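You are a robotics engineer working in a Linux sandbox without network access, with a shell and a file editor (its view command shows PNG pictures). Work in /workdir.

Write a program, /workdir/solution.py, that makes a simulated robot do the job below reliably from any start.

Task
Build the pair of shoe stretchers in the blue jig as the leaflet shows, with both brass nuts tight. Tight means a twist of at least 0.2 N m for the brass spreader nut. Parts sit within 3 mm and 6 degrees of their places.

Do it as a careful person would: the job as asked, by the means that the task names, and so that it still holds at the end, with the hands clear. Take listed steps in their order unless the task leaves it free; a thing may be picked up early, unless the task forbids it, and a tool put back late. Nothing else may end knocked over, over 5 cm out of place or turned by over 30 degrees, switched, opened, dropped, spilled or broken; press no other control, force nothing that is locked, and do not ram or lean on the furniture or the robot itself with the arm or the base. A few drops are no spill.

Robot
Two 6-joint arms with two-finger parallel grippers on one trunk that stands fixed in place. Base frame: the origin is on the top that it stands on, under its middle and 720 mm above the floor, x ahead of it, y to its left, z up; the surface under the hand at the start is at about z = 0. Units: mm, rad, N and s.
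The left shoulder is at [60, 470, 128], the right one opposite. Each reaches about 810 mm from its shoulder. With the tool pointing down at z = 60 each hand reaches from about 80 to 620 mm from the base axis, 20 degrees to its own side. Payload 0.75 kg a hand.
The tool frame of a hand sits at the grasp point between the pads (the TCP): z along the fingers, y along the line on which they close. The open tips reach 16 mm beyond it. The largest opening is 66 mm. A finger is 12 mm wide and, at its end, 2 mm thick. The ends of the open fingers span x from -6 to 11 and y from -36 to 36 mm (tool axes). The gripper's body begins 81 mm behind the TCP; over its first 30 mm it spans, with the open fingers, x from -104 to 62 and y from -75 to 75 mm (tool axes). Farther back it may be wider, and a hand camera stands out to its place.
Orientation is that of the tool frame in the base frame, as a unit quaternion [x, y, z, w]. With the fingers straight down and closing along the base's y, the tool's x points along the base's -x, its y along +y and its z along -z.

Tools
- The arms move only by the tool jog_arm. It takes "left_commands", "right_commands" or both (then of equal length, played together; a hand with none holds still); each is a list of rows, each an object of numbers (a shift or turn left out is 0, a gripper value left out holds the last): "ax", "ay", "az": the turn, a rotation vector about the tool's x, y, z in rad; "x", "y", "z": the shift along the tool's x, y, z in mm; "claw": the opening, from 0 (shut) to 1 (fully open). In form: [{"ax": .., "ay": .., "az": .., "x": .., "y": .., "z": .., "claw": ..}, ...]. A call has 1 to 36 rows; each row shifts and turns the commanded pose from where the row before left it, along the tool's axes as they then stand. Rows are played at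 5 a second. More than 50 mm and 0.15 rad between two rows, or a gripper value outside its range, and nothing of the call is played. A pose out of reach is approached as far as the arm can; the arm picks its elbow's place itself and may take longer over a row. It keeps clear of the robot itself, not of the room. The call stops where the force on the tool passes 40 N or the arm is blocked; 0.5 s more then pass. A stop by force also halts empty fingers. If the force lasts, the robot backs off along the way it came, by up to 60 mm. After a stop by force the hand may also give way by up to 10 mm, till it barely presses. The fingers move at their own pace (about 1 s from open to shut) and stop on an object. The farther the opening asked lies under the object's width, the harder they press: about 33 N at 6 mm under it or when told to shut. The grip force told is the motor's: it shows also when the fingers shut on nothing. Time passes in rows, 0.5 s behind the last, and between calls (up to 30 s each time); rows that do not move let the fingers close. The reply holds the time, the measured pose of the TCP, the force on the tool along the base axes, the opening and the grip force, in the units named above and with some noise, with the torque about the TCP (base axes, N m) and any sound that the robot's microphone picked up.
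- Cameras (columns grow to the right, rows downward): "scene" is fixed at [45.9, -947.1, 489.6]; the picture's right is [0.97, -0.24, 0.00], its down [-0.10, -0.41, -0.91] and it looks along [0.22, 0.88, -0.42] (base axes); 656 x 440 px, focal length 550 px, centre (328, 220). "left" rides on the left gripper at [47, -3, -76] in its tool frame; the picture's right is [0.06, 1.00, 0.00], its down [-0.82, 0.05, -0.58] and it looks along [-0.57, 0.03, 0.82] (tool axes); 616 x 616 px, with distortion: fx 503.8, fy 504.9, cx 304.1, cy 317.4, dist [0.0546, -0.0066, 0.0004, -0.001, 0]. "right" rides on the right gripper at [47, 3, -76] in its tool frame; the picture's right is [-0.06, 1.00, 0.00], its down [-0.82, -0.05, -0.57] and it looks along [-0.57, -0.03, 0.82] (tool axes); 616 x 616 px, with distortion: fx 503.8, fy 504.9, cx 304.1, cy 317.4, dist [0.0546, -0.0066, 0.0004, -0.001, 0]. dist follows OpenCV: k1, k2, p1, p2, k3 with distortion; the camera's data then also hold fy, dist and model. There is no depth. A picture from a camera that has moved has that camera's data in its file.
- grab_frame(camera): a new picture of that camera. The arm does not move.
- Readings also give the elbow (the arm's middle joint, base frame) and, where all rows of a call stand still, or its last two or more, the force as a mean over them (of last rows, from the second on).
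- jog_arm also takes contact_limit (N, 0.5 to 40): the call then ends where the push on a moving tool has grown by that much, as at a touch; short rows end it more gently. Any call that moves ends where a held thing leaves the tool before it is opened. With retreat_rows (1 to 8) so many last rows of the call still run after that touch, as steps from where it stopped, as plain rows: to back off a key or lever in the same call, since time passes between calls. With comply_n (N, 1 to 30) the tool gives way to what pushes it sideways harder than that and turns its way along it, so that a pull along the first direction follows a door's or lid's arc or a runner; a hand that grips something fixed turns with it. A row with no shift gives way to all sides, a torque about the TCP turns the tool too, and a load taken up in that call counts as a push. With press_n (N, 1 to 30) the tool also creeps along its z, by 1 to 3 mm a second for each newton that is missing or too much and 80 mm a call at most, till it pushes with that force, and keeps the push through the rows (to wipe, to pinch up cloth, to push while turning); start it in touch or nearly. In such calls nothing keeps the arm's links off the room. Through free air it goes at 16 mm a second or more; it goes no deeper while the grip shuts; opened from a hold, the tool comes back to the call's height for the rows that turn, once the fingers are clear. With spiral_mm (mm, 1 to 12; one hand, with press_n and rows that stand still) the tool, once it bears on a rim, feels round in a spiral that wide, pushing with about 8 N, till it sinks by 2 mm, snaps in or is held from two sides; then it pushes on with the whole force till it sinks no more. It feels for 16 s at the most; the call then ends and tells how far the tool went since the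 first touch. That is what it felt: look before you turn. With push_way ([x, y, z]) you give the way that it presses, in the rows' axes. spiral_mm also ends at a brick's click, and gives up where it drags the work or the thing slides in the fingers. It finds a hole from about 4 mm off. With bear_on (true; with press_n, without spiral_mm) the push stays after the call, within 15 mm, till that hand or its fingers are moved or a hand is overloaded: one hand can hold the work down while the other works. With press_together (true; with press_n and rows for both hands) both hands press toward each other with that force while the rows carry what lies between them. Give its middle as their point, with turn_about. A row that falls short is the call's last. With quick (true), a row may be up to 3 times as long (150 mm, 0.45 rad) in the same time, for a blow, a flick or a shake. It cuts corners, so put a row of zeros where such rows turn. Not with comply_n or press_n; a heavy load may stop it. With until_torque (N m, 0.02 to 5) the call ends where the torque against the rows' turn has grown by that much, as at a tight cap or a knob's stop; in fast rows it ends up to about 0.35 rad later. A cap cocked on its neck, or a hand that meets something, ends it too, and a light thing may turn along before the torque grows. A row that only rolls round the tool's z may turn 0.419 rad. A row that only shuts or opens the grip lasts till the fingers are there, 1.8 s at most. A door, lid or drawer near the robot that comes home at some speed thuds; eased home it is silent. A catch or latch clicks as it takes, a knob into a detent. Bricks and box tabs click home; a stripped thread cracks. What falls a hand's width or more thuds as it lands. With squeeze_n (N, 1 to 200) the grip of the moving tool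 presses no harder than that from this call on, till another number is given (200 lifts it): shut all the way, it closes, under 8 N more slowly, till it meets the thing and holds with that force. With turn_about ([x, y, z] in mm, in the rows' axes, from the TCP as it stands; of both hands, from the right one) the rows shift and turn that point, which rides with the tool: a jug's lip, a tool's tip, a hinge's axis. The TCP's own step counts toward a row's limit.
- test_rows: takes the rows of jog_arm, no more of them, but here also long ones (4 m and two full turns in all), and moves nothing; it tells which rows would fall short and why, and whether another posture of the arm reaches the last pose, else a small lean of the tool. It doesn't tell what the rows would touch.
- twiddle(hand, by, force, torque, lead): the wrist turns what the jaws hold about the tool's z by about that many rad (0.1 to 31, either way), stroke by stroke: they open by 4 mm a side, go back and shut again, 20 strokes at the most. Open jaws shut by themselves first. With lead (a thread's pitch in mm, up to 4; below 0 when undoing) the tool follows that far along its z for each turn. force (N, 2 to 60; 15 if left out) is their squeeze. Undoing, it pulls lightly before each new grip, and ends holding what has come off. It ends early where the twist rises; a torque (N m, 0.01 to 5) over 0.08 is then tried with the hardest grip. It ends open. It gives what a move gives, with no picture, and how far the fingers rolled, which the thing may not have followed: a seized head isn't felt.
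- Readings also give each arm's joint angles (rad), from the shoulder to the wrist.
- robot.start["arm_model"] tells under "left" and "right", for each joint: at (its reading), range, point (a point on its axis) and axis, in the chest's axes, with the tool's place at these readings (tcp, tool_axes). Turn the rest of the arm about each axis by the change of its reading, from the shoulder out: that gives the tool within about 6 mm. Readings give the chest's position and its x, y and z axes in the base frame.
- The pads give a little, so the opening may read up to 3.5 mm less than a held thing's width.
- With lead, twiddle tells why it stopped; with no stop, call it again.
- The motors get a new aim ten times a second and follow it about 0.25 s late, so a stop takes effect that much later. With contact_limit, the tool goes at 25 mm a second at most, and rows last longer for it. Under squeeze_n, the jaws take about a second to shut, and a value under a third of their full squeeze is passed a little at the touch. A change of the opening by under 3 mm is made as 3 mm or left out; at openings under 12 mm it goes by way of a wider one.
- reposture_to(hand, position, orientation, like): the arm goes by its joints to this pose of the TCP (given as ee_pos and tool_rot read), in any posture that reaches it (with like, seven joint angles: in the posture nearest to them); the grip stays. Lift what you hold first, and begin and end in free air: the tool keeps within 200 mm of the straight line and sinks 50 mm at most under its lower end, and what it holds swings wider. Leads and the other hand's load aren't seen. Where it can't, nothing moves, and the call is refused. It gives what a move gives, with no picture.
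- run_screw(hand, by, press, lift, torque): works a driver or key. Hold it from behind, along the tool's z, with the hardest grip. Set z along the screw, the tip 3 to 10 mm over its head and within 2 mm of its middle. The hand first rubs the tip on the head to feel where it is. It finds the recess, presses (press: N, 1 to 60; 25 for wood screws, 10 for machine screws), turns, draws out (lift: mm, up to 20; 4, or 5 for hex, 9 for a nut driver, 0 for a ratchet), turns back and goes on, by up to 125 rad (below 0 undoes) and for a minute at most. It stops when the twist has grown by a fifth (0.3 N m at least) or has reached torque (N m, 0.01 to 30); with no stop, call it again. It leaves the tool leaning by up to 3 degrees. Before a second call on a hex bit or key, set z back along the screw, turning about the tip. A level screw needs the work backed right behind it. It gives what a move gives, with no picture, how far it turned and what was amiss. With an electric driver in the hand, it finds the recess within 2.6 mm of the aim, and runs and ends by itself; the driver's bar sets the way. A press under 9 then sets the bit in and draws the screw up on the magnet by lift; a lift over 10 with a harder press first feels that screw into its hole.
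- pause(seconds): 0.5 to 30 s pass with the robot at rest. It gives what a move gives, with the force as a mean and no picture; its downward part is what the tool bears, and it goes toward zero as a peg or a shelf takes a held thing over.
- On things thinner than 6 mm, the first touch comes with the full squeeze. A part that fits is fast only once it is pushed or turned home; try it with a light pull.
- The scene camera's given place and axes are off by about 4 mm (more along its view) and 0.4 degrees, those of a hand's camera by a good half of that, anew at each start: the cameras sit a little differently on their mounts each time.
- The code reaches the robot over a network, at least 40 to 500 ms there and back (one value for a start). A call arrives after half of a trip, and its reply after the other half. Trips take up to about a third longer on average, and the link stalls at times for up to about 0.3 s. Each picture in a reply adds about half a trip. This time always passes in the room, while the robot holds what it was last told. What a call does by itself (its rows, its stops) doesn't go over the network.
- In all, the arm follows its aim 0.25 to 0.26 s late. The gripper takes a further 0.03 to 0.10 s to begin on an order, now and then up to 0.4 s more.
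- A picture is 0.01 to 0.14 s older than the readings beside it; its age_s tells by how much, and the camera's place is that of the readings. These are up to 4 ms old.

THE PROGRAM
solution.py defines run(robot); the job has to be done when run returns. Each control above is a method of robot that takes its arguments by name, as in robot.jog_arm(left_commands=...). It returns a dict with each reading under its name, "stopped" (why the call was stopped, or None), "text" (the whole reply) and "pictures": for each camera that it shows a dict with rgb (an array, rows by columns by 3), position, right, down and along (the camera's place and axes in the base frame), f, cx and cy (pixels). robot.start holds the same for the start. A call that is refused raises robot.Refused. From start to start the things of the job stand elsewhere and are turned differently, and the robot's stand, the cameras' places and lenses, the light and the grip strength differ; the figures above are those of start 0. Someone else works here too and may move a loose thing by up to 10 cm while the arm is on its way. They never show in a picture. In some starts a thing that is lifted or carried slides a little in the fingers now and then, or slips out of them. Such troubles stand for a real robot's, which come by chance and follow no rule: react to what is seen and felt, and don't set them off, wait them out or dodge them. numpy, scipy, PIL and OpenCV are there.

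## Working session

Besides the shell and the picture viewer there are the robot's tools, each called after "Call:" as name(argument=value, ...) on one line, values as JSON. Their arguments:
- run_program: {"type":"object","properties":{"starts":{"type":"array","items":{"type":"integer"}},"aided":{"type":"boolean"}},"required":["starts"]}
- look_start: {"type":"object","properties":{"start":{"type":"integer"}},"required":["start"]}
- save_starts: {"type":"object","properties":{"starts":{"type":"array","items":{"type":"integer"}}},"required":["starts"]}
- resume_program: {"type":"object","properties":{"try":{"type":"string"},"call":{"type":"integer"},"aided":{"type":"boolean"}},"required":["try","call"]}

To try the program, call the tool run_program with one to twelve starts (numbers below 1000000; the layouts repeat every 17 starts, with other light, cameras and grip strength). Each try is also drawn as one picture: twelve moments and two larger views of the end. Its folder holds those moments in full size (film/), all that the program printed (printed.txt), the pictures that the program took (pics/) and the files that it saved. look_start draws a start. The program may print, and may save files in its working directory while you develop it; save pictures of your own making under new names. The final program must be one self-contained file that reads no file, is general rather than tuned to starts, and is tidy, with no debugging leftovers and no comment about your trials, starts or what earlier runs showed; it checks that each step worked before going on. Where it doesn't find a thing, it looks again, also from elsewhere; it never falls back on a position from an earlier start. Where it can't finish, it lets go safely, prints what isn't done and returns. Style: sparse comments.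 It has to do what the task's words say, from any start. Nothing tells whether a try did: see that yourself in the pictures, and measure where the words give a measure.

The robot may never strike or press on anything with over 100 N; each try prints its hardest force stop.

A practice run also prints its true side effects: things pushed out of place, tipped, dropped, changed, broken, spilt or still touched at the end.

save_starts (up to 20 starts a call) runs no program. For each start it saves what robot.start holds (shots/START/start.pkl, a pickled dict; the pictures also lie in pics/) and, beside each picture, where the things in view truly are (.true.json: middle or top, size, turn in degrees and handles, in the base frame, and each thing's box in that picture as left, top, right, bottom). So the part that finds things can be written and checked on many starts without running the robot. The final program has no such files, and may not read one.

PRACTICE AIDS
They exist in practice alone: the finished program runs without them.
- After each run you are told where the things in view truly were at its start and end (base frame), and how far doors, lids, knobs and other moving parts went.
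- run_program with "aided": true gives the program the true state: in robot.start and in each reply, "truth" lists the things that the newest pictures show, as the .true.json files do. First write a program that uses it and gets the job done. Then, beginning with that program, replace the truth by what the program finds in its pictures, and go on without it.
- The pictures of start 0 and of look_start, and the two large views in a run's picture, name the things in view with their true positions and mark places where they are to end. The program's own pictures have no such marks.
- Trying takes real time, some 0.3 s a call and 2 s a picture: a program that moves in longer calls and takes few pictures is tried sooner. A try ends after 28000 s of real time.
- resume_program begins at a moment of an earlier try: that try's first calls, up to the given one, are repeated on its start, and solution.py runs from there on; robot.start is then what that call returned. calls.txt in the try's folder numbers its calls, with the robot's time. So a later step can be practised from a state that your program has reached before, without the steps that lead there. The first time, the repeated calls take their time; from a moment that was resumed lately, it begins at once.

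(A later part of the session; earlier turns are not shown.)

```bash
cd /workdir/my; cat src/h_job.py
```

```text
# ---------------------------------------------------------------- the job

STEPS = [(kind, station) for kind in KINDS for station in (1, -1)]
IN_HAND, ON_PINS = stiffness(3, 0.7, 3, 0.04, 0.15, 0.04), stiffness(1.5, 1.5, 6, 0.04, 0.04, 0.04)
SEATED, ON_STUD = stiffness(0.7, 0.7, 0.05, 0.001, 0.001, 0.008), stiffness(0.25, 0.25, 1.5, 0.01, 0.01, 0.1)
LEAD_IN, PITCH, ROUND_NUT = 5.6, 1.0, 40.0
SNUG, TIGHT = 0.24, 0.31
TIPS = np.array([[PAD_MIDDLE, 0, FINGERTIP]])


def grid_around(place, half_x, half_y):
    cells = np.moveaxis(np.mgrid[-half_x:half_x + 1:4.0, -half_y:half_y + 1:4.0], 0, -1) + place[:2]
    return np.dstack([cells, ground(cells)])


def heading(pose):
    return np.arctan2(pose[1, 0], pose[0, 0])


def in_pocket(pose, station):
    """The pose nearest to this one that a spine can have in its pocket."""
    middle, home = SPINE.shape.middle, shift(y=station * STATION) @ SPINE.seat
    off = np.clip(apply(inv(home) @ pose, middle) - middle, -1.6, 1.6)
    return home @ shift(*(middle + off)[:2]) @ turn(Z, np.clip(heading(pose), -0.018, 0.018)) @ shift(*-middle[:2])


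def sits(part, base):
    """Whether a part is in its seat on a spine with this pose, or a spine in the pocket with it."""
    kind, pose = part.kind, inv(base @ part.kind.seat) @ part.pose
    off, angle = apply(pose, kind.shape.middle) - kind.shape.middle, apart(kind, pose, np.eye(4))[1]
    if kind is NUT:
        return norm(off[:2]) < 3 and -2.5 < off[2] < LEAD_IN + 3 and angle < 0.2
    rise = off[2] + norm(pose[2, :2] * np.ptp(kind.shape.hull, axis=0)[:2]) / 2
    return norm(off[:2]) < 2.7 and off[2] > -2.7 and rise < {SPINE: 2.1, WEDGE: 3.2}.get(kind, 2.7) and angle < 0.1


class Job(Cell):
    def __init__(self, robot):
        super().__init__(robot)
        self.unsure, self.counted, self.searches, self.inspected = [], 0, 0, False

    # what is done

    def seated(self, kind, station):
        return next((part for part in self.parts if part.kind is kind and part.station == station), None)

    def support(self, kind, station):
        return shift(y=station * STATION) if kind.base is SPINE else self.seated(SPINE, station).pose

    def goal(self, kind, station):
        return self.support(kind, station) @ kind.seat

    def undone(self):
        return [(kind, station) for kind, station in STEPS
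                if not self.seated(kind, station) or kind is NUT and not self.seated(kind, station).tight]

    def rise(self, part, station):
        return part.place[2] - apply(self.goal(part.kind, station), part.shape.middle)[2]

    def riders(self, spine):
        return [part for kind in KINDS[1:] for part in self.parts if part.kind is kind and sits(part, spine.pose)]

    def take_stock(self):
        for part in self.parts:
            part.station = None
        for (kind, station), part in itertools.product(STEPS, self.parts):
            if part.kind is kind and not self.seated(kind, station) and (kind is SPINE or self.seated(SPINE, station)):
                if sits(part, self.support(kind, station)):
                    part.station, part.pose = station, in_pocket(part.pose, station) if kind is SPINE else part.pose
        for part in self.parts:
            part.tight = part.tight and bool(part.station) and self.rise(part, part.station) < 2.2

    def lump(self):
        """Count a spine that has left its pocket and the parts on it as one thing."""
        for spine in [part for part in self.parts if part.kind is SPINE and not part.station]:
            riders = self.riders(spine)
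            if riders:
                self.parts = [part for part in self.others(spine) if part not in riders]
                self.parts.append(Part(laden_spine(tuple(rider.kind for rider in riders)), spine.pose))
                self.parts[-1].looks = spine.looks
                LOG('lumped', len(riders), spine.place)

    def split(self):
        for whole in [part for part in self.parts if part.kind.riders]:
            self.parts = self.others(whole) + [Part(kind, whole.pose @ kind.seat) for kind in whole.kind.riders]
            self.parts.append(Part(SPINE, whole.pose))
            self.parts[-1].looks = whole.looks + 1

    def obstacles(self, kind, station):
        """The loose parts that lie on a seat or close by it."""
        found = []
        for part in self.parts:
            points = part.points[(part.points[:, 2] > JIG_TOP) & (ground(part.points) == JIG_TOP)]
            flat = apply(inv(self.goal(kind, station)), points) * [1, 1, 0] + 4 * Z
            if not part.station and (outside(kind.shape.envelope, flat) < 14).any():
                found.append(part)
        return found

    # looking

    def refit(self, part, views, prior, spans=(8, 5, 3, 2.5)):
        blockers = self.blockers(part) + [(arm.load.shape, view.tool @ arm.load.pose) for arm in self.arms
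                                          for view in views[:1] if arm.load and view.arm is arm]
        for view in views:
            view.cover(blockers, self.furniture)
        return refine(part.kind, part.pose, views, blockers, prior, spans)

    def recheck(self, part, views):
        """Measure a known part anew, and forget it if it is plainly gone."""
        views = [view for view in views if view.sees(part.points[::20]).any()]
        for view in views:
            view.cover(self.blockers(part), self.furniture)
        chosen, shown = best_views(views, part.points[::5], 4)
        if len(chosen) < 2:
            return
        laden = part.kind is SPINE and self.riders(part)
        pose, score = self.refit(part, chosen, SEATED if laden else ON_PINS if part.station else LOOSE)
        LOG('review', part.kind.name, part.station, part.place, round(score, 2), round(shown, 2), log6(inv(part.pose) @ pose) * [1, 1, 1, 57, 57, 57])
        if score > (FAIR if part.station else GOOD[part.kind.tint]):
            part.pose = pose
        elif shown > 0.45 and not laden:
            better, other = identify(part.kind.tint, part.place, views, self.blockers(part))
            LOG('instead', round(better, 2), other and (other.kind.name, other.place))
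            if better > max(score + 0.03, FAIR - 0.05):
                other.looks = part.looks
                self.parts[self.parts.index(part)] = other
            elif score > (POOR if part.station else FAIR - 0.08):
                part.pose = pose
            else:
                self.parts.remove(part)

    def trace(self, spine, views):
        """Little shows of a laden spine, so see with the parts on it whether it has moved."""
        riders = [part for part in self.riders(spine) if part.station == spine.station]
        if not riders:
            return
        whole = Part(laden_spine(tuple(part.kind for part in riders)), spine.pose)
        blockers = [(part.shape, part.pose) for part in self.others(spine) if part not in riders]
        views = [view for view in views if view.sees(whole.points[::20]).any()]
        for view in views:
            view.cover(blockers, self.furniture)
        views, shown = best_views(views, whole.points[::20], 4)
        if shown < 0.35:
            return
        pose, score = refine(whole.kind, whole.pose, views, blockers, ON_PINS, (8, 5, 3, 2.5))
        LOG('trace', spine.station, len(riders), round(score, 2), round(shown, 2), log6(inv(whole.pose @ shift(103, 0, 29)) @ pose @ shift(103, 0, 29)) * [1, 1, 1, 57, 57, 57])
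        if score < FAIR:
            for _, guess in guesses(whole.kind, whole.place, views[:3], turn(Z, degrees(0, 356, 4)), [0.0], 4):
                other, better = refine(whole.kind, guess, views, blockers)
                LOG('traced', round(better, 2), other[:3, 3], heading(other))
                if better > score + 0.05:
                    pose, score = other, better
        if score > whole.kind.fair and not (spine.station and sits(Part(SPINE, pose), self.support(SPINE, spine.station))):
            for part in (spine, *riders):
                part.pose, part.station = pose @ inv(whole.pose) @ part.pose, None

    def review(self, views, places):
        """Bring the list of parts up to date with new pictures."""
        for view in views:
            view.update()
        self.split()
        for spine in [part for part in self.parts if part.kind is SPINE]:
            self.trace(spine, views)
        for part in sorted(self.parts, key=lambda part: (not part.station, KINDS.index(part.kind))):
            self.recheck(part, views)
        discover(views, self.parts, self.furniture, places)
        self.take_stock()

    def look_round(self, place, distance, count=3):
        """Pictures of a place from several sides."""
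        arm = self.arms[int(place[1] < 0)]
        q, cameras = self.viewpoints(arm, [place], (distance, distance + 40), degrees(-10, 40, 10))
        ways, views = unit(cameras[:, :3, 3] - place), []
        cost = 0.02 * norm(cameras[:, :3, 3] - place) + 15 * np.maximum(0.85 - ways[:, 2], 0) + self.random.random(len(q))
        for _ in range(count):
            view, i = self.visit(arm, q, cost + 0.7 * norm((q - arm.q) * TRAVEL))
            cost = cost + 12 * np.maximum(0.65 - norm(ways - ways[i]), 0)
            views.append(view)
        return views

    def examine(self, place):
        """Find out what lies at a place, and look wider if a part is missing."""
        for distance, reach in ((220, 100), (330, 180)):
            self.review(self.look_round(place, distance), grid_around(place, reach, reach))
            if len(self.parts) >= self.counted:
                break
        else:
            self.search()
        for part in self.parts:
            part.looks += norm(part.place - place) < 30

    def search(self):
        views = [view for arm in self.arms[::-1] for view in self.survey(arm)]
        if self.searches:
            views += [view for y in (STATION, -STATION) for x in (50, -60)
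                      for view in self.look_round(np.array([x, y, JIG_TOP]), 220)]
        self.find_leaflet(views)
        self.review(views, grid_around(np.array([-20, 0]), 280, 520))
        self.ceiling, self.counted, self.searches = TABLE, min(len(self.parts), len(STEPS)), self.searches + 1
        LOG('found', len(self.parts), [(p.kind.name, p.place.round().tolist()) for p in self.parts if not p.station])

    def track_spine(self, station, view, weight):
        spine = self.seated(SPINE, station)
        pose, score = self.refit(spine, [view], SEATED, (6, 4, 3))
        LOG('spine', round(score, 2), log6(inv(spine.pose @ shift(170)) @ pose @ shift(170)) * [1, 1, 1, 57, 57, 57])
        if score > 0.45:
            spine.pose = in_pocket(spine.pose @ exp6(log6(inv(spine.pose) @ pose) * weight), station)

    def cluttered(self, view, place, reach):
        """Whether the picture shows something unknown near a place."""
        view.cover(self.blockers(), self.furniture)
        places = grid_around(place, reach, reach) + 8 * Z
        return max(agreement([view], places, tint).max() for tint in TINTS) > 0.55

    def look_at_load(self, arm, doubt=0.05):
        """Measure the pose of the part in the hand. Gives the picture, and whether the part is where it was.

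        One picture says little about the distance from the camera, so that is taken to stay, unless the part has slid.
        """
        part, view = arm.load, self.snap(arm)
        view.cover((), Shape())
        pivot, known = view.tool @ shift(PAD_MIDDLE, 0, 10), view.tool @ part.pose

        def fit(motion, fixed, sigma):
            prior = IN_HAND + np.pad(np.outer(fixed, fixed), (0, 3)) / sigma ** 2
            return refine(part.kind, pivot @ motion @ inv(pivot) @ known, [view], (), prior, (14, 9, 6, 4, 3), pivot)

        pose, score = fit(np.eye(4), unit(apply(inv(pivot), view.pose[:3, 3])), doubt)
        moved = log6(inv(pivot) @ pose @ inv(known) @ pivot)
        if score < part.kind.fair or norm(moved[[0, 2]]) > 1.5 or abs(moved[4]) > 0.06:
            down, score = unit(-view.tool[2, :3] * [1, 0, 1]), score - 0.04 * (norm(moved[[0, 2]]) > 1.5)
            for angle, slide in itertools.product((0, -0.25, 0.25, -0.55, 0.55, -0.9, 0.9), (0, 5, -5, 10)):
                other, better = fit(make(slide * down) @ turn(Y, angle), np.cross(Y, down), 0.6)
                if better > score + 0.02:
                    pose, score = other, better
                    LOG('slid', angle, slide, round(score, 2))
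                if score > part.kind.fair:
                    break
        moved = log6(inv(pivot) @ pose @ inv(known) @ pivot)
        LOG('load', round(score, 2), moved * [1, 1, 1, 57, 57, 57], arm.opening)
        if score < POOR:
            part.misses = 5
        else:
            part.pose = inv(view.tool) @ pose
        return view, score >= POOR and norm(moved[:3]) < 2 and norm(moved[3:]) < 0.07

    # handling

    def pick(self, part, move):
        arm, up = move.arm, way_in(part.pose @ move.grip)
        self.failures.append(part.pose @ move.grip)
        self.use(arm)
        self.travel(arm, arm.solve(make(65 * up) @ part.pose @ move.grip)[0], MAX_OPENING)
        view = self.snap(arm)
        pose, score = self.refit(part, [view], LEVEL)
        distance, angle = apart(part.kind, pose, part.pose)
        LOG('confirm', part.kind.name, round(score, 2), round(distance, 1), round(angle * 57, 1), part.looks)
        self.unsure.append(part.place)
        if score > (0.55 if part.looks else FAIR) and distance < 5 and angle < 0.12:
            part.pose = pose
        elif part.looks < 3:
            return self.failures.pop()
        if not part.looks and self.cluttered(view, apply(pose, move.grip[:3, 3]), 48):
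            LOG('cluttered')
            return self.failures.pop()
        slack = arm.tool(view.q) @ inv(view.tool)
        target = slack @ part.pose @ move.grip
        height = np.clip(part.points[:, 2].max() - apply(target, TIPS)[0, 2] + 4, 10, 30)
        arm.glide(make((height + 18) * up) @ target, opening=move.before)
        arm.settle(make(height * up) @ target, up, TIPS, 1.2)
        if arm.lower(target, up) > 5.5:
            raise Trouble(f'the fingers do not get round the {part.kind.name}')
        LOG('at grip', apply(arm.tool(), TIPS) - apply(target, TIPS))
        arm.grip(0)
        LOG('gripped', arm.opening, move.width)
        if not -5 < arm.opening - move.width < 2.5:
            raise Trouble(f'the grip on the {part.kind.name} has failed')
        self.parts.remove(part)
        self.failures.pop()
        place, part.pose = self.unsure.pop(), inv(arm.tool()) @ slack @ part.pose
        part.pose[1, 3] -= (part.pose @ move.grip)[1, 3]
        arm.load, arm.width, part.looks, part.misses = part, move.width, 0, 0
        on_jig = ground(place) == JIG_TOP
        arm.glide(shift(z=max(part.kind.entry + 8, 26) if on_jig else 26) @ arm.tool(arm.aim), 5)
        if on_jig:
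            self.unsure.append(place)
        self.look_at_load(arm, 0.4)

    def release(self, arm, move, pose):
        """Let go, draw back and take a picture of the part."""
        part = arm.load
        arm.relax()
        part.pose, arm.load = pose, None
        self.parts.append(part)
        self.unsure.append(part.place)
        arm.grip(move.after)
        arm.withdraw()
        arm.grip(MAX_OPENING)
        return self.snap(arm)

    def put_down(self, arm, move):
        part = arm.load
        self.failures.append(move.pose @ inv(part.pose))
        self.travel(arm, arm.solve(shift(z=30) @ move.pose @ inv(part.pose))[0])
        view, steady = self.look_at_load(arm)
        if steady or part.misses >= 5:
            target = arm.tool(view.q) @ inv(view.tool) @ move.pose @ inv(part.pose)
            arm.settle(shift(z=9) @ target, Z, apply(part.pose, part.shape.middle[None]), 2, tries=2)
            arm.lower(shift(z=-1) @ target)
            LOG('put', arm.tool()[:3, 3] - target[:3, 3])
            pose, score = self.refit(part, [self.release(arm, move, move.pose)], LEVEL)
            LOG('rests', round(score, 2), apart(part.kind, pose, part.pose))
            if score > part.kind.fair:
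                part.pose = pose
                self.unsure.pop()
        self.failures.pop()

    def line_up(self, arm, station, move):
        """Hold the part just over its seat. Gives the tool's pose with the part home, or None if the part has slid."""
        part, kind = arm.load, arm.load.kind.base
        twin, hover = inv(self.goal(kind, station)) @ move.pose, kind.entry + 4
        marks = np.array([hole for hole, _, _ in kind.shape.holes[1::2]]
                         or ([(10, 0, 0), (196, 0, 0)] if kind is SPINE else [apply(inv(twin), np.zeros(3))]), float)
        dither = shift(*self.random.normal(0, 0.4 * min(max(part.misses - 1, 0), 2), 2))
        self.travel(arm, arm.solve(shift(z=hover + 22) @ move.pose @ inv(part.pose))[0])
        for attempt in range(4):
            view, steady = self.look_at_load(arm)
            if not steady:
                return None
            if kind is not SPINE and not (kind is NUT and attempt):
                self.track_spine(station, view, 0.7 / (attempt + 1))
            goal = dither @ self.goal(kind, station) @ twin
            miss = apply(view.tool @ part.pose, marks) - apply(shift(z=hover) @ goal, marks)
            target = arm.tool(view.q) @ inv(view.tool) @ goal @ inv(part.pose)
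            LOG('miss', miss.ravel(), 'slack', arm.tool(view.q)[:3, 3] - view.tool[:3, 3])
            if attempt == 3 or attempt and norm(miss[:, :2]).max() < 0.9 and np.ptp(miss[:, 2]) < 2:
                return target
            arm.settle(shift(z=hover) @ target, Z, apply(part.pose, marks), 0.7)

    def insert(self, arm, station, move):
        part, kind = arm.load, arm.load.kind.base
        target = self.line_up(arm, station, move)
        if target is None:
            return
        entered = max(kind.entry - 7, -2)
        height = arm.lower(shift(z=entered) @ target) + entered
        LOG('down', arm.tool()[:3, 3] - target[:3, 3])
        if height > kind.entry - (1.3 if kind is SPINE else 2.5):
            part.misses += 1
            LOG('BLOCKED')
            if part.misses == 5:
                self.unsure.append(move.pose[:3, 3])
            return arm.glide(shift(z=kind.entry + 26) @ target, 5)
        if kind not in (SPINE, NUT):
            arm.lower(shift(z=-0.5) @ target)
            LOG('home', arm.tool()[:3, 3] - target[:3, 3])
        view = self.release(arm, move, shift(z=LEAD_IN * (kind is NUT)) @ move.pose)
        (pose, score), (free, better) = (self.refit(part, [view], prior) for prior in (SEATED, ON_PINS))
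        LOG('SET', kind.name, station, round(score, 2), round(better, 2), log6(inv(part.pose) @ pose)[:3], log6(inv(part.pose) @ free) * [1, 1, 1, 57, 57, 57])
        if score > max(FAIR, better - 0.05) and not part.kind.riders:
            part.pose = pose
            if sits(part, self.support(kind, station)):
                part.station = station
                if kind is not SPINE:
                    self.unsure.pop()

    # the nut

    def find_nut(self, arm, nut):
        """Measure a nut on its stud. Gives the tool's pose with the fingertips level with the nut's middle."""
        view, expected = self.snap(arm), self.rise(nut, nut.station)
        self.track_spine(nut.station, view, 0.6)
        nut.pose = shift(z=expected) @ self.goal(NUT, nut.station)
        nut.pose, score = self.refit(nut, [view], ON_STUD, (6, 4, 3))
        LOG('nut', round(score, 2), round(expected, 1), (nut.pose - self.goal(NUT, nut.station))[:3, 3])
        if score < NUT.fair - 0.05 or self.rise(nut, nut.station) > expected + 2.4:
            raise Trouble('the nut is not where it should be')
        place = apply(arm.tool(view.q) @ inv(view.tool), nut.place)
        return make(place + FINGERTIP * Z, arm.tool(arm.aim)[:3, :3])

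    def straddle(self, arm, nut):
        """Close the fingers on a nut. Tells whether their tips are clear of the wedge."""
        target, spare = self.find_nut(arm, nut), max(self.rise(nut, nut.station) - PITCH, 0)
        arm.grip(ROUND_NUT)
        for tolerance in (1.3, 1.6, 1.9, 2.2, 2.6):
            arm.settle(shift(z=12) @ target, Z, np.zeros((1, 3)), 1.1, 5, 3)
            arm.creep(target, 2.4)
            miss = (arm.tool() - target)[:3, 3]
            LOG('round nut', miss)
            if norm(miss[:2]) < tolerance and -1.8 - spare < miss[2] < 2.6:
                break
        else:
            raise Trouble('the hand does not come to rest round the nut')
        arm.grip(0)
        LOG('straddle', (arm.tool() - target)[:3, 3], arm.over(target) + 6 + self.rise(nut, nut.station), arm.opening)
        if arm.opening < 22.5:
            raise Trouble('the grip on the nut has failed')
        return arm.opening < 27.5 and arm.over(target) > -2.8 - spare

    def stroke(self, arm, nut, idle):
        """Turn the nut as far as the wrist goes or till it stops the fingers. Gives the twist that stopped them, or 0."""
        arm.glide(shift(z=-PITCH) @ arm.tool(arm.aim), gain=0)
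        start, narrowest, twists = arm.tool()[:2, 3], arm.opening, []
        while arm.room_to_roll(1) > 0.05 and arm.opening > 22.5 and norm(arm.tool()[:2, 3] - start) < 3.5:
            firm = len(twists) < 2 or max(twists) > 0.15 or twists[-1] > 0.09
            step = min(0.1 if firm else 0.4, arm.room_to_roll(1))
            arm.roll(step)
            nut.pose = shift(z=-np.clip(self.rise(nut, nut.station), 0, PITCH * step / (2 * np.pi))) @ nut.pose
            twists.append(arm.twist - idle)
            narrowest, high = min(narrowest, arm.opening), sum(twist > SNUG for twist in twists)
            LOG('twist', round(step, 2), round(twists[-1], 2), 0, arm.opening, (arm.tool()[:2, 3] - start).round(1))
            if twists[-1] > TIGHT or high > 4 or high and arm.opening > narrowest + 0.45:
                return max(twists)
        return 0

    def tighten(self, nut):
        """Run a nut down its stud, stroke by stroke, till a fresh grip also finds it tight."""
        arm, idle, stops = self.arms[nut.station < 0], [], []
        q = arm.solve(make(nut.place + 55 * Z) @ turn(Z, degrees(0, 350, 10)) @ DOWN)[0]
        self.unsure.append(nut.place)
        self.use(arm)
        self.travel(arm, q[np.abs(q[:, 5] - arm.side * ROLL_LIMIT).argmin()], MAX_OPENING)
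        for strokes in range(18):
            arm.roll(-arm.room_to_roll(-1) - 0.1, MAX_OPENING)
            arm.roll(0.1)
            idle.append(arm.twist)
            if self.straddle(arm, nut):
                stop = self.stroke(arm, nut, np.median(idle + [0.09]))
                stops = stops + [stop] if stop else []
            arm.relax()
            arm.grip(ROUND_NUT)
            arm.withdraw(36, gain=0)
            nut.tight = len(stops) > 1 and max(stops) > TIGHT - 0.02 or len(stops) > 3
            if nut.tight:
                LOG('NUT', strokes, self.rise(nut, nut.station), stops, idle)
                return
        raise Trouble('the nut does not get tight')

    # the order of work

    def choose(self, parts, goals, station, holder=None):
        """The part that is easiest to take to the goals, and its first move. Tight grips are the last resort."""
        for least_gap in (1.2, -1, -4):
            options = []
            for part in parts:
                try:
                    move = plan(self, part, goals, holder, least_gap)
                    on_jig = ground(part.place) == JIG_TOP
                    options.append((move.cost - station * part.place[1] / 100 - 20 * on_jig, part, move))
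                except Trouble as trouble:
                    LOG(trouble, least_gap)
            if options:
                return min(options, key=lambda option: option[0])[1:]
        if not holder:
            self.unsure += [part.place for part in parts]
        raise Trouble(f'no grip takes the {parts[0].kind.name} to its place')

    def advance(self, kind, station):
        self.lump()
        obstacles, goals = self.obstacles(kind, station), self.goal(kind, station) @ kind.twins
        for arm in self.arms:
            if arm.load:
                wanted = arm.load.kind.base is kind and not obstacles and not self.seated(kind, station)
                move = self.choose([arm.load], goals if wanted else None, station, arm)[1]
                return self.insert(arm, station, move) if move.final else self.put_down(arm, move)
        loose = [part for part in self.parts if part.kind.base is kind and not part.station]
        if not loose and not self.seated(kind, station):
            return self.search()
        if obstacles:
            wanted = [part.kind.base for part in obstacles] == [kind]
            return self.pick(*self.choose(obstacles, goals if wanted else None, station))
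        if self.seated(kind, station):
            return self.tighten(self.seated(kind, station))
        self.pick(*self.choose(loose, goals, station))

    def recover(self):
        """Get the hands clear after a step has gone wrong, and note where to look."""
        for arm in self.arms:
            arm.call('pause', seconds=0.5)
            dropped = arm.dropped
            if dropped:
                self.unsure.append(np.r_[apply(arm.tool() @ arm.load.pose, arm.load.shape.middle)[:2], JIG_TOP])
                arm.load = None
            if dropped or self.clearance(arm.tool(), arm.opening, arm.load) < 12:
                arm.relax()
                if not arm.load and arm.opening > 5:
                    arm.grip(arm.opening + 8)
                arm.withdraw(45)
            if arm.load:
                arm.load.misses += 1

    def step(self):
        """Do the next thing that is needed. Tells whether there was one."""
        strangers = [arm for arm in self.arms if not arm.calibrated]
        if strangers:
            self.learn_arm(strangers[0])
        elif not self.searches:
            self.furnish()
            self.search()
        elif self.unsure and not any(arm.load for arm in self.arms):
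            place = self.unsure[-1]
            self.unsure = [other for other in self.unsure if norm(other - place) > 45]
            self.examine(place)
        elif self.undone():
            self.inspected = False
            self.advance(*self.undone()[0])
        elif not self.inspected:
            self.inspected, self.unsure = True, [np.array([-20, y, 45]) for y in (-STATION, STATION)]
        else:
            return False
        return True

    def work(self):
        """Go on till all is done, or till many steps in a row have brought it no further."""
        shaken, left, idle = False, len(STEPS), 0
        while idle < 45 and self.searches < 8:
            try:
                if shaken:
                    shaken = False
                    self.recover()
                elif not self.step():
                    return
            except (Trouble, np.linalg.LinAlgError) as trouble:
                LOG('TROUBLE', trouble)
                shaken, idle = True, idle + 1
            left, idle = min(left, len(self.undone())), 0 if len(self.undone()) < left else idle + 1

    def let_go(self, arm):
        """Set down what a hand holds, on a free spot or else right where it is."""
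        try:
            arm.load.misses = 5
            self.put_down(arm, self.choose([arm.load], None, 0, arm)[1])
        except Trouble:
            load, arm.load = arm.load, None
            if load:
                arm.lower(shift(z=-hover(load.shape, arm.tool() @ load.pose)) @ arm.tool(arm.aim))
            arm.grip(MAX_OPENING)
            arm.withdraw()

    def finish(self):
        """Take the hands clear, and tell what is not done."""
        for arm in self.arms:
            with contextlib.suppress(Trouble):
                if arm.load:
                    self.let_go(arm)
            with contextlib.suppress(Trouble):
                self.park(arm)
        for kind, station in self.undone():
            state = 'tight' if self.seated(kind, station) else 'in place'
            print(f'Not done: the {kind.name} of the {"left" if station > 0 else "right"} stretcher is not {state}.')
        LOG('DONE', [(kind.name, station) for kind, station in self.undone()])


def run(robot):
    job = Job(robot)
    try:
        job.work()
    finally:
        job.finish()
```

```bash
cd /workdir/my
./build.sh; cat src/c_arm.py src/f_cell.py
```

```text
# ---------------------------------------------------------------- arms

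UPPER_ARM, FOREARM, HAND = np.array([59.55, 0, 300]), 300.0, 199.75
LOWEST = np.array([-2.95, -1.72, 0.42, -2.9, 0.3, -2.93])
HIGHEST = np.array([2.95, 1.15, 2.95, 2.9, 2.1, 2.93])
PLAY = np.array([5, 11.5, 9, 3, 1, 4.3]) / 1000
DROOP = np.array([0, 18, 0, 0, 0, 0]) / 1000
SWAY = np.array([10, 0, 0, 8, 0, 8]) / 1000
ROLL_LIMIT = 2.75
TRAVEL = np.array([2, 2, 1.5, 1, 1, 0.7])
DOWN = turn(Y, np.pi)
CALIBRATION_PRIOR = stiffness(*[0.04] * 6, 30, 30, 6, 0.008, 0.008, 0.06, *[2.5] * 3, *[0.005] * 3)
VIEW_NOISE = np.diag(np.array([0.3] * 3 + [0.001] * 3) ** 2)


def forward(q, side):
    """The tool's pose seen from the shoulder."""
    q = np.moveaxis(q, -1, 0)
    return (turn(Z, -side * q[0]) @ turn(Y, q[1]) @ make(UPPER_ARM) @ turn(Y, q[2]) @ shift(z=FOREARM)
            @ turn(Z, -side * q[3]) @ turn(Y, q[4]) @ shift(z=HAND) @ turn(Z, -side * q[5]))


def inverse(pose, side):
    wrist = pose[..., :3, 3] - HAND * pose[..., :3, 2]
    heading, upper = np.arctan2(wrist[..., 1], wrist[..., 0]), norm(UPPER_ARM)
    bend = np.arccos(np.clip((norm(wrist) ** 2 - upper ** 2 - FOREARM ** 2) / (2 * upper * FOREARM), -1, 1))
    crook = np.arctan2(UPPER_ARM[0], UPPER_ARM[2])
    lean = (np.arctan2(norm(wrist[..., :2]), wrist[..., 2]) - crook
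            - np.arctan2(FOREARM * np.sin(bend), upper + FOREARM * np.cos(bend)))
    m = inv(turn(Z, heading) @ turn(Y, lean + bend + crook)) @ pose
    return np.stack([-side * heading, lean, bend + crook, -side * np.arctan2(m[..., 1, 2], m[..., 0, 2]),
                     np.arccos(np.clip(m[..., 2, 2], -1, 1)), -side * np.arctan2(m[..., 2, 1], -m[..., 2, 0])], -1)


def way_in(tool):
    """The direction nearest to straight up along which the fingers can leave a part."""
    return unit(Z - tool[2, 1] * tool[:3, 1])


def camera_pose(picture):
    axes = np.array([picture['right'], picture['down'], picture['along']]).T
    return make(picture['position'], Rotation.from_matrix(axes).as_matrix())


class Arm:
    """One arm. Its joint offsets, its place and its camera's mount are learnt from pictures of the bench."""

    def __init__(self, robot, name):
        self.robot, self.name, self.side = robot, name, 1 if name == 'left' else -1
        reply = robot.pause(seconds=1)
        angles = np.delete(reply[name + '_joint angles'], 2)
        self.shoulder = np.array(reply[name + '_ee_pos']) - forward(angles, self.side)[:3, 3]
        self.read(reply)
        self.sag, self.approaches = np.zeros(6), 0
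        self.restart()
        self.base = make(self.shoulder)
        self.first = self.picture()
        self.mount = inv(self.base @ forward(self.q, self.side)) @ camera_pose(self.first)
        self.errors, self.spread, self.sightings = np.zeros(18), np.linalg.inv(CALIBRATION_PRIOR), []
        self.load, self.width, self.mat_tones, self.mat = None, 0.0, [], np.zeros(3, np.float32)

    def read(self, reply):
        pose = forward(np.delete(reply[self.name + '_joint angles'], 2), self.side)
        pose[:3, 3] = reply[self.name + '_ee_pos'] - self.shoulder
        self.q, self.opening = inverse(pose, self.side), reply[self.name + '_gripper_width']
        self.twist = -pose[:3, 2] @ reply[self.name + '_moment']
        return reply

    def call(self, control, **arguments):
        try:
            return self.read(getattr(self.robot, control)(**arguments))
        except self.robot.Refused as refusal:
            self.restart()
            raise Trouble(f'the robot refused a move: {refusal}')

    @property
    def calibrated(self):
        return len(self.sightings) >= 9

    @property
    def dropped(self):
        return self.load and self.opening < self.width - 6

    def picture(self):
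        return self.robot.grab_frame(camera=self.name)['pictures'][self.name]

    def joints_at(self, picture):
        return inverse(make(-self.shoulder) @ camera_pose(picture) @ inv(self.mount), self.side)

    @property
    def root(self):
        return self.base @ exp6(self.errors[6:12])

    @property
    def eye(self):
        return self.mount @ exp6(self.errors[12:])

    def tool(self, q=None):
        return self.root @ forward((self.q if q is None else q) + self.errors[:6], self.side)

    def solve(self, pose):
        """Joint readings for tool poses, and how far they keep from the joints' limits."""
        q = inverse(inv(self.root) @ pose, self.side) - self.errors[:6]
        low, high = np.minimum(q, q + self.errors[:6]), np.maximum(q, q + self.errors[:6])
        return q, np.minimum(low - LOWEST, HIGHEST - high).min(-1)

    def camera_model(self, q):
        """Camera poses at these readings, and their change with each calibration value."""
        e = (self.errors + np.vstack([np.zeros(18), np.eye(18) * 1e-5]))
        poses = ((self.base @ exp6(e[:, 6:12])) @ forward(q[:, None] + e[:, :6], self.side)
                 @ (self.mount @ exp6(e[:, 12:])))
        change = log6((inv(poses[:, :1]) @ poses[:, 1:]).reshape(-1, 4, 4)).reshape(-1, 18, 6) / 1e-5
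        return poses[:, 0], np.swapaxes(change, 1, 2)

    def doubt(self, cameras, jacobians):
        """The covariance of these camera poses, and how many pixels the bench may seem out of place from them."""
        spread = jacobians @ self.spread @ np.swapaxes(jacobians, 1, 2) + VIEW_NOISE
        sigma = np.sqrt(np.diagonal(spread, axis1=1, axis2=2))
        angle = sigma[:, 3:5].max(1) + sigma[:, :3].max(1) / np.maximum(cameras[:, 2, 3] - MAT, 60)
        return spread, 2 * self.first['f'] * angle

    def learn(self, q, camera, information):
        weight = np.linalg.inv(np.linalg.inv(information + 1e-6 * np.eye(6)) + VIEW_NOISE)
        self.sightings.append((q, camera, weight))
        q, cameras, weights = map(np.array, zip(*self.sightings))
        trust = np.ones(len(q))
        for _ in range(4):
            poses, jacobian = self.camera_model(q)
            miss = log6(inv(poses) @ cameras)
            weighted = np.swapaxes(jacobian, 1, 2) @ weights * trust[:, None, None]
            self.spread = np.linalg.inv(CALIBRATION_PRIOR + (weighted @ jacobian).sum(0))
            step = self.spread @ (np.einsum('nij,nj->i', weighted, miss) - CALIBRATION_PRIOR @ self.errors)
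            self.errors = self.errors + step
            miss -= jacobian @ step
            trust = 1 / (1 + np.einsum('ni,nij,nj->n', miss, weights, miss) / 25)

    def jog(self, rows, **options):
        return self.call('jog_arm', **{self.name + '_commands': rows}, **options)

    def restart(self):
        self.command, self.aim, self.way = self.q.copy(), self.q.copy(), np.zeros(6)

    def follow(self, path, opening=None, gain=1.0, **options):
        """Go through joint readings, leading each joint by its sag and, the way it moves, by its friction's play.

        The sag is corrected by this share of what is missed at the end; with none, the hand may be touching.
        """
        run, rows, start = np.zeros(6), [], self.command
        for q in path:
            move = np.where(np.abs(q - self.aim) > 0.0008, q - self.aim, 0)
            self.way, run = np.where(move, np.sign(move), self.way), np.where(move * run < 0, 0, run) + move
            self.aim = self.aim + move
            command = self.aim + self.sag + self.way * PLAY - DROOP * np.sin(self.aim[1] + 0.2)
            for count in itertools.count(int(np.abs(move).max() / 0.2) + 1):
                poses = forward(np.linspace(self.command, command, count + 1), self.side)
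                steps = log6(inv(poses[:-1]) @ poses[1:])
                if norm(steps[:, :3]).max() <= 45 and norm(steps[:, 3:]).max() <= 0.145:
                    break
            rows += [dict(zip(('x', 'y', 'z', 'ax', 'ay', 'az'), map(float, step))) for step in steps]
            self.command = command
        if opening is not None:
            rows[0]['claw'] = float(np.clip(opening / MAX_OPENING, 0, 1))
        for first in range(0, len(rows), 36):
            reply = self.jog(rows[first:first + 36], **options)
            if reply['stopped'] and 'contact_limit' in options and not self.dropped:
                line = np.linspace(start, self.command, 100)
                self.restart()
                self.command = line[norm((self.tool(line) - self.tool())[:, :3, 3]).argmin()]
                LOG('touch')
                return
            if reply['stopped']:
                self.restart()
                raise Trouble(f'the {self.name} arm was stopped on its way')
            if self.dropped:
                raise Trouble(f'the {self.load.kind.name} has slipped out')
        LOG('arrived', self.name, gain, self.lag.round(1), *(v.round(4).tolist() for v in (self.q, self.command - self.q, run)))
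        if 'out of reach' in reply['text']:
            short = norm(self.lag) > 6 or f'row {len(rows) - first}:' in reply['text']
            LOG('short', short, [line for line in reply['text'].split('\n') if 'out of reach' in line])
            if short:
                self.restart()
                raise Trouble(f'the {self.name} arm does not reach that far')
        elif gain and norm(self.lag) > 18:
            self.sag = np.zeros(6)
            raise Trouble(f'the {self.name} arm is held up by something')
        else:
            self.sag = np.clip(self.sag + gain * np.clip(np.abs(run) / 0.008, 0, 1) * (self.aim - self.q), -0.05, 0.05)
        self.approaches *= gain < 1

    @property
    def lag(self):
        return (self.tool() - self.tool(self.aim))[:3, 3]

    def glide(self, target, step=12.0, **options):
        """Go in a straight line."""
        start = self.tool(self.aim)
        twist = log6(inv(start) @ target)
        count = int(max(norm(twist[:3]) / step, norm(twist[3:]) / 0.1)) + 1
        path, margin = self.solve(start @ exp6(np.linspace(0, twist, count + 1)[1:]))
        if margin.min() < -0.1 or np.abs(np.diff([self.aim, *path], axis=0)).max() > 1:
            raise Trouble(f'the {self.name} arm cannot go that way')
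        self.follow(path, **options)

    def settle(self, target, up, points, tolerance, depth=4.0, tries=5):
        """Come down onto a pose, always in the same way, till these points of the tool's frame are in place."""
        path = self.solve(make(np.outer((8, 18, 18, 15, 12, 9, 6, 3, 0), up)) @ target)[0]
        path += np.outer((0, 1, 1, 0.67, 0.33, 0, 0, 0, 0), SWAY)
        for _ in range(tries):
            self.follow(path[int(self.over(target) > -1.5):], gain=0.9 / min(self.approaches + 1, 3.5))
            self.approaches += 1
            miss = apply(self.tool(), points) - apply(target, points)
            LOG('settle', self.approaches, miss.ravel())
            if norm(miss[:, :2]).max() < tolerance and abs(miss[0, 2]) < depth:
                break

    def lower(self, target, way=Z):
        """Go down gently to a pose, and a little on if the joints stick short of it. Tells what is left."""
        self.glide(target, 3, gain=0, contact_limit=16)
        if 2.5 < self.lag[2] < 5.5:
            self.glide(make(-2.5 * way) @ target, 1.3, gain=0, contact_limit=16)
        return self.over(target)

    def creep(self, target, band):
        """Go down in small steps till the tool is no more than a band's height over a pose."""
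        for _ in range(8):
            if self.over(target) > band and self.lag[2] < 10:
                step = np.clip(self.over(target) - band - 1.5, 1.3, 9)
                self.glide(shift(z=-step) @ self.tool(self.aim), 3, gain=0, contact_limit=16)

    def over(self, pose):
        return self.tool()[2, 3] - pose[2, 3]

    def relax(self):
        """Take the strain off the joints, so that the hand stays where it is when it lets go."""
        self.aim, self.way = self.q.copy(), np.zeros(6)
        self.follow([self.aim], gain=0)

    def withdraw(self, distance=55, gain=1.0):
        self.glide(make(distance * way_in(self.tool())) @ self.tool(self.aim), 7, gain=gain)

    def roll(self, angle, opening=None):
        """Turn the hand about its own axis, clockwise as seen from behind."""
        count = int(abs(angle) / 0.41) + 1
        row = {'az': float(angle / count), **({} if opening is None else {'claw': opening / MAX_OPENING})}
        if self.jog([row] * count)['stopped']:
            self.restart()
            raise Trouble(f'the {self.name} hand was stopped in a turn')
        self.command[5] -= self.side * angle
        self.aim[5] -= self.side * angle

    def room_to_roll(self, way):
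        return ROLL_LIMIT + way * self.side * self.aim[5]

    def grip(self, opening):
        self.jog([{'claw': float(np.clip(opening / MAX_OPENING, 0, 1))}])


# ---------------------------------------------------------------- moving among things

HAND_PLANES = [planes_of(points) for points in HAND_BODY]
FINGER_PLANES = planes_of(FINGER)
HAND_POINTS = np.vstack([skin(points, 16.0) for points in HAND_BODY])
FINGER_POINTS = skin(FINGER, 7.0)


def hand_distance(points, opening):
    """How far points, given in the tool's frame, keep from the hand."""
    points = points[(np.abs(points - [-23, 0, -107]) < [115, 106, 153]).all(1)]
    if not len(points):
        return 30.0
    folded = np.c_[points[:, 0], np.abs(points[:, 1]) - opening / 2, points[:, 2]]
    upper = points[points[:, 2] < -33]
    return min([30.0, outside(FINGER_PLANES, folded).min()]
               + [outside(planes, upper).min() for planes in HAND_PLANES if len(upper)])


class Cell:
    """The two arms and what is known of the things around them."""

    def __init__(self, robot):
        self.arms = [Arm(robot, 'left'), Arm(robot, 'right')]
        self.parts, self.fixtures, self.ceiling, self.failures = [], [], 110.0, []
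        self.random = np.random.default_rng(0)

    @staticmethod
    def rest(arm):
        return inverse(shift(230, -arm.side * 150, 90) @ DOWN, arm.side)

    def furnish(self, low=-280, high=280):
        """Set up the things that stand fast, with the leaflet between these y."""
        base, margins = self.arms[0].root @ make(-self.arms[0].shoulder), []
        solids = [apply(base, at(ring(0, 0, 55), -10, 70)), apply(base, at(ring(0, 0, 35), 0, 500)),
                  np.vstack([at(box(166, 420, low, high), 0), at(box(350, 420, low, high), 280)])]
        for arm in self.arms:
            solids += [apply(arm.root, at(ring(0, 0, 90), -128, 60)), apply(arm.root, at(ring(0, 0, 116), -138, -106))]
            margins.append(planes_of(apply(arm.root, at(ring(0, 0, 110, 24), -50, 60))))
        self.furniture = Shape()
        for points in solids:
            self.furniture.solid(points, drawn=False)
        self.fixtures = [planes_of(BOARD), planes_of(JIG.hull), *self.furniture.solids, *margins]

    def find_leaflet(self, views):
        """Narrow the leaflet's place down to where no bare table shows."""
        y = np.arange(-300, 301, 5.0)
        points = np.stack(np.meshgrid((200, 210, 220, 230), y, 0.0), -1)[:, :, 0]
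        for view in views:
            view.cover((), Shape())
        bare = (np.array([view.evidence(points, 'table') for view in views]) > 0).all(2).any(0)
        middles = y[np.abs(y) <= 75]
        clash = (np.abs(y - middles[:, None]) < 205) @ bare.astype(int)
        middles = middles[clash <= clash.min() + 1]
        self.furnish(middles.min() - 215, middles.max() + 215)

    def others(self, but=None):
        return [part for part in self.parts if part is not but]

    def blockers(self, but=None):
        return [(part.shape, part.pose) for part in self.others(but)]

    def clearance(self, tool, opening, load=None, ignore=None):
        """The least gap between the hand, with a load whose pose is given in the tool's frame, and its surroundings."""
        mine = [FINGER_POINTS + Y * opening / 2, (FINGER_POINTS + Y * opening / 2) * [1, -1, 1], HAND_POINTS]
        if load:
            mine.append(apply(load.pose, load.shape.sparse))
        mine = apply(tool, np.vstack(mine))
        gap = mine[:, 2].min() - self.ceiling
        low, high = mine.min(0), mine.max(0)
        for planes in self.fixtures:
            if ((np.where(planes[:, :3] > 0, low, high) * planes[:, :3]).sum(1) + planes[:, 3]).max() < 30:
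                gap = min(gap, outside(planes, mine).min())
        near = np.vstack([PEGS.surface] + [part.points for part in self.others(ignore)
                                           if (np.abs(part.place - (low + high) / 2) < (high - low) / 2 + part.shape.radius + 30).all()])
        near = apply(inv(tool), near[((near > low - 30) & (near < high + 30)).all(1)])
        gap = min(gap, hand_distance(near, opening))
        if load and len(near):
            near = apply(inv(load.pose), near)
            near = near[norm(near - load.shape.middle) < load.shape.radius + 30]
            if len(near):
                gap = min(gap, outside(load.shape.envelope, near).min())
        return gap

    def travel(self, arm, goal, opening=None):
        """Go to joint readings by the lowest arch that keeps clear of everything."""
        span, width = goal - arm.aim, max(arm.opening, opening or 0)
        distance = norm(arm.tool(goal)[:3, 3] - arm.tool()[:3, 3])
        count = int(max(distance / (25 if arm.load else 40), np.abs(span).max() / 0.13)) + 2
        wanted = min(16 if arm.load else 28, *(self.clearance(arm.tool(q), width, arm.load) - 2 for q in (arm.q, goal)))
        best = (-np.inf, None)
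        for lift, steep in ((0, 0), (.07, 0), (.15, 0), (.07, 1), (.15, 1), (.28, 0), (.28, 1), (.45, 1)):
            t = np.linspace(0, 1, count + 1)
            arch = np.minimum(1, 4 * np.minimum(t, 1 - t))
            if steep:
                t, arch = np.r_[0, 0, t, 1, 1], np.r_[0, .5, np.ones(count + 1), .5, 0]
            path = arm.aim + t[:, None] * span + arch[:, None] * lift * np.array([0, -1, 0, 0, 0.7, 0])
            path[1:-1] = np.clip(path[1:-1], LOWEST, HIGHEST)
            gap = np.inf
            for tool in arm.tool(np.vstack([path[1:-1], (path[1:] + path[:-1]) / 2])):
                gap = min(gap, self.clearance(tool, width, arm.load))
                if gap <= best[0]:
                    break
            best = max(best, (gap, path), key=lambda option: option[0])
            if gap >= wanted:
                break
        if best[0] < min(wanted, 3) - 3:
            raise Trouble(f'the {arm.name} arm finds no free way')
        arm.follow([*best[1][1:], goal], opening)

    def park(self, arm):
        if np.abs(arm.q - self.rest(arm)).max() > 0.1:
            self.travel(arm, self.rest(arm))

    def use(self, arm):
        self.park(self.arms[arm is self.arms[0]])

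    def snap(self, arm):
        view = View(arm, arm.picture())
        held = [(arm.load.shape, view.tool @ arm.load.pose)] if arm.load else []
        calibrate(view, self.blockers() + held)
        return view

    def viewpoints(self, arm, targets, distances, pitches=degrees(-10, 35, 15)):
        """Joint readings and camera poses from which the arm can look straight at the targets."""
        facing = (turn(Z, degrees(0, 340, 20))[:, None] @ turn(Y, pitches) @ DOWN).reshape(-1, 4, 4)
        facing = facing @ make(rotation=arm.eye[:3, :3])
        cameras = np.concatenate([make(target) @ facing @ shift(z=-d) for target in targets for d in distances])
        q, margin = arm.solve(cameras @ inv(arm.eye))
        fine = (margin > 0) & (q[:, 2] > 0.58)
        return q[fine], cameras[fine]

    def visit(self, arm, q, cost, gap=20):
        """Take a picture from the cheapest free one of these joint readings. Gives it with its index."""
        self.use(arm)
        for i in np.argsort(cost)[:150]:
            if np.isfinite(cost[i]) and self.clearance(arm.tool(q[i]), MAX_OPENING) > gap:
                self.travel(arm, q[i], MAX_OPENING)
                return self.snap(arm), i
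        raise Trouble(f'the {arm.name} arm finds no place to look from')

    def find_bench(self, arm):
        """Look for the jig, and take it as the arm's frame."""
        probe = View(arm, arm.first)
        for distance, x in itertools.product((390, 430), (330, 260, 400)):
            q, cameras = self.viewpoints(arm, [(x, 0, JIG_TOP)], [distance], degrees(-10, 30, 5))
            rim = at(skin(at(JIG_RIM, 0, 1), 20)[:, :2] * 1.15, JIG_TOP) + X * x
            shown = np.array([probe.sees(rim).mean() for probe.pose in cameras])
            self.use(arm)
            self.travel(arm, q[np.argmax(shown - cameras[:, 2, 2] - 0.03 * norm(q - arm.q))], MAX_OPENING)
            view = View(arm, arm.picture())
            jig = find_jig(view)
            if jig is not None:
                arm.base = inv(jig) @ arm.base
                view.update()
                if calibrate(view, ()):
                    return
                arm.base = make(arm.shoulder)
        raise Trouble('the jig is not to be seen')

    def learn_arm(self, arm):
        """Look at the jig from the places that tell most about the arm."""
        if not arm.sightings:
            self.find_bench(arm)
        probe = View(arm, arm.first)
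        q, cameras = self.viewpoints(arm, [(x, arm.side * 25, JIG_TOP) for x in (-50, 40)], (230, 280, 340))
        jacobians, rim = arm.camera_model(q)[1], skin(at(JIG_RIM, JIG_TOP - 1, JIG_TOP), 20)
        rim = rim[(np.abs(rim[:, :2]) > JIG_RIM.max(0) - 10).any(1)]
        shown = np.array([probe.sees(rim).mean() for probe.pose in cameras])
        fixed = 20 * np.maximum(0.4 - shown, 0) + 0.3 * np.maximum(-arm.side * cameras[:, 1, 3] - 50, 0)
        for _ in range(16):
            spread, span = arm.doubt(cameras, jacobians)
            news = np.linalg.slogdet(np.linalg.inv(VIEW_NOISE) @ spread)[1]
            risk = np.maximum(span - 45 * shown, 0) * (span > 10)
            fixed[self.visit(arm, q, fixed + 0.5 * risk + 0.5 * norm((q - arm.q) * TRAVEL) - news)[1]] = np.inf
            if arm.calibrated:
                return
        raise Trouble(f'the {arm.name} camera does not make out the jig')

    def survey(self, arm):
        """Pictures that show every place on the arm's side of the table twice."""
        grid = np.mgrid[-290:231:40, -20:521:40].reshape(2, -1).T * [1, arm.side] + self.random.uniform(-15, 15, 2)
        places = at(grid, 20)
        blocked = np.array([outside(planes, places) < 10 for planes in self.furniture.solids])
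        places = places[~blocked.any(0) | (places[:, 0] > 150) & (np.abs(places[:, 1]) > 170)]
        q, cameras = self.viewpoints(arm, places[self.random.permutation(len(places))[:70]], (310,), degrees(10, 35, 12))
        probe, shown = View(arm, arm.first), []
        around = places[:, None] + at(ring(0, 0, 45, 6), 0)
        for probe.pose in cameras:
            shown.append(probe.sees(around).all(1) & (unit(probe.pose[:3, 3] - places)[:, 2] > 0.75))
        shown, views = np.array(shown), []
        need = 2.0 * shown.any(0)
        while len(views) < 14 and (shown @ need).max() > 5:
            view, i = self.visit(arm, q, -(shown @ need) / (4 + norm((q - arm.q) * TRAVEL)))
            views.append(view)
            need = np.where(shown[i], (need > 1) * 0.5, need)
            shown[norm(cameras[:, :3, 3] - cameras[i, :3, 3]) < 50] = False
        return views
```

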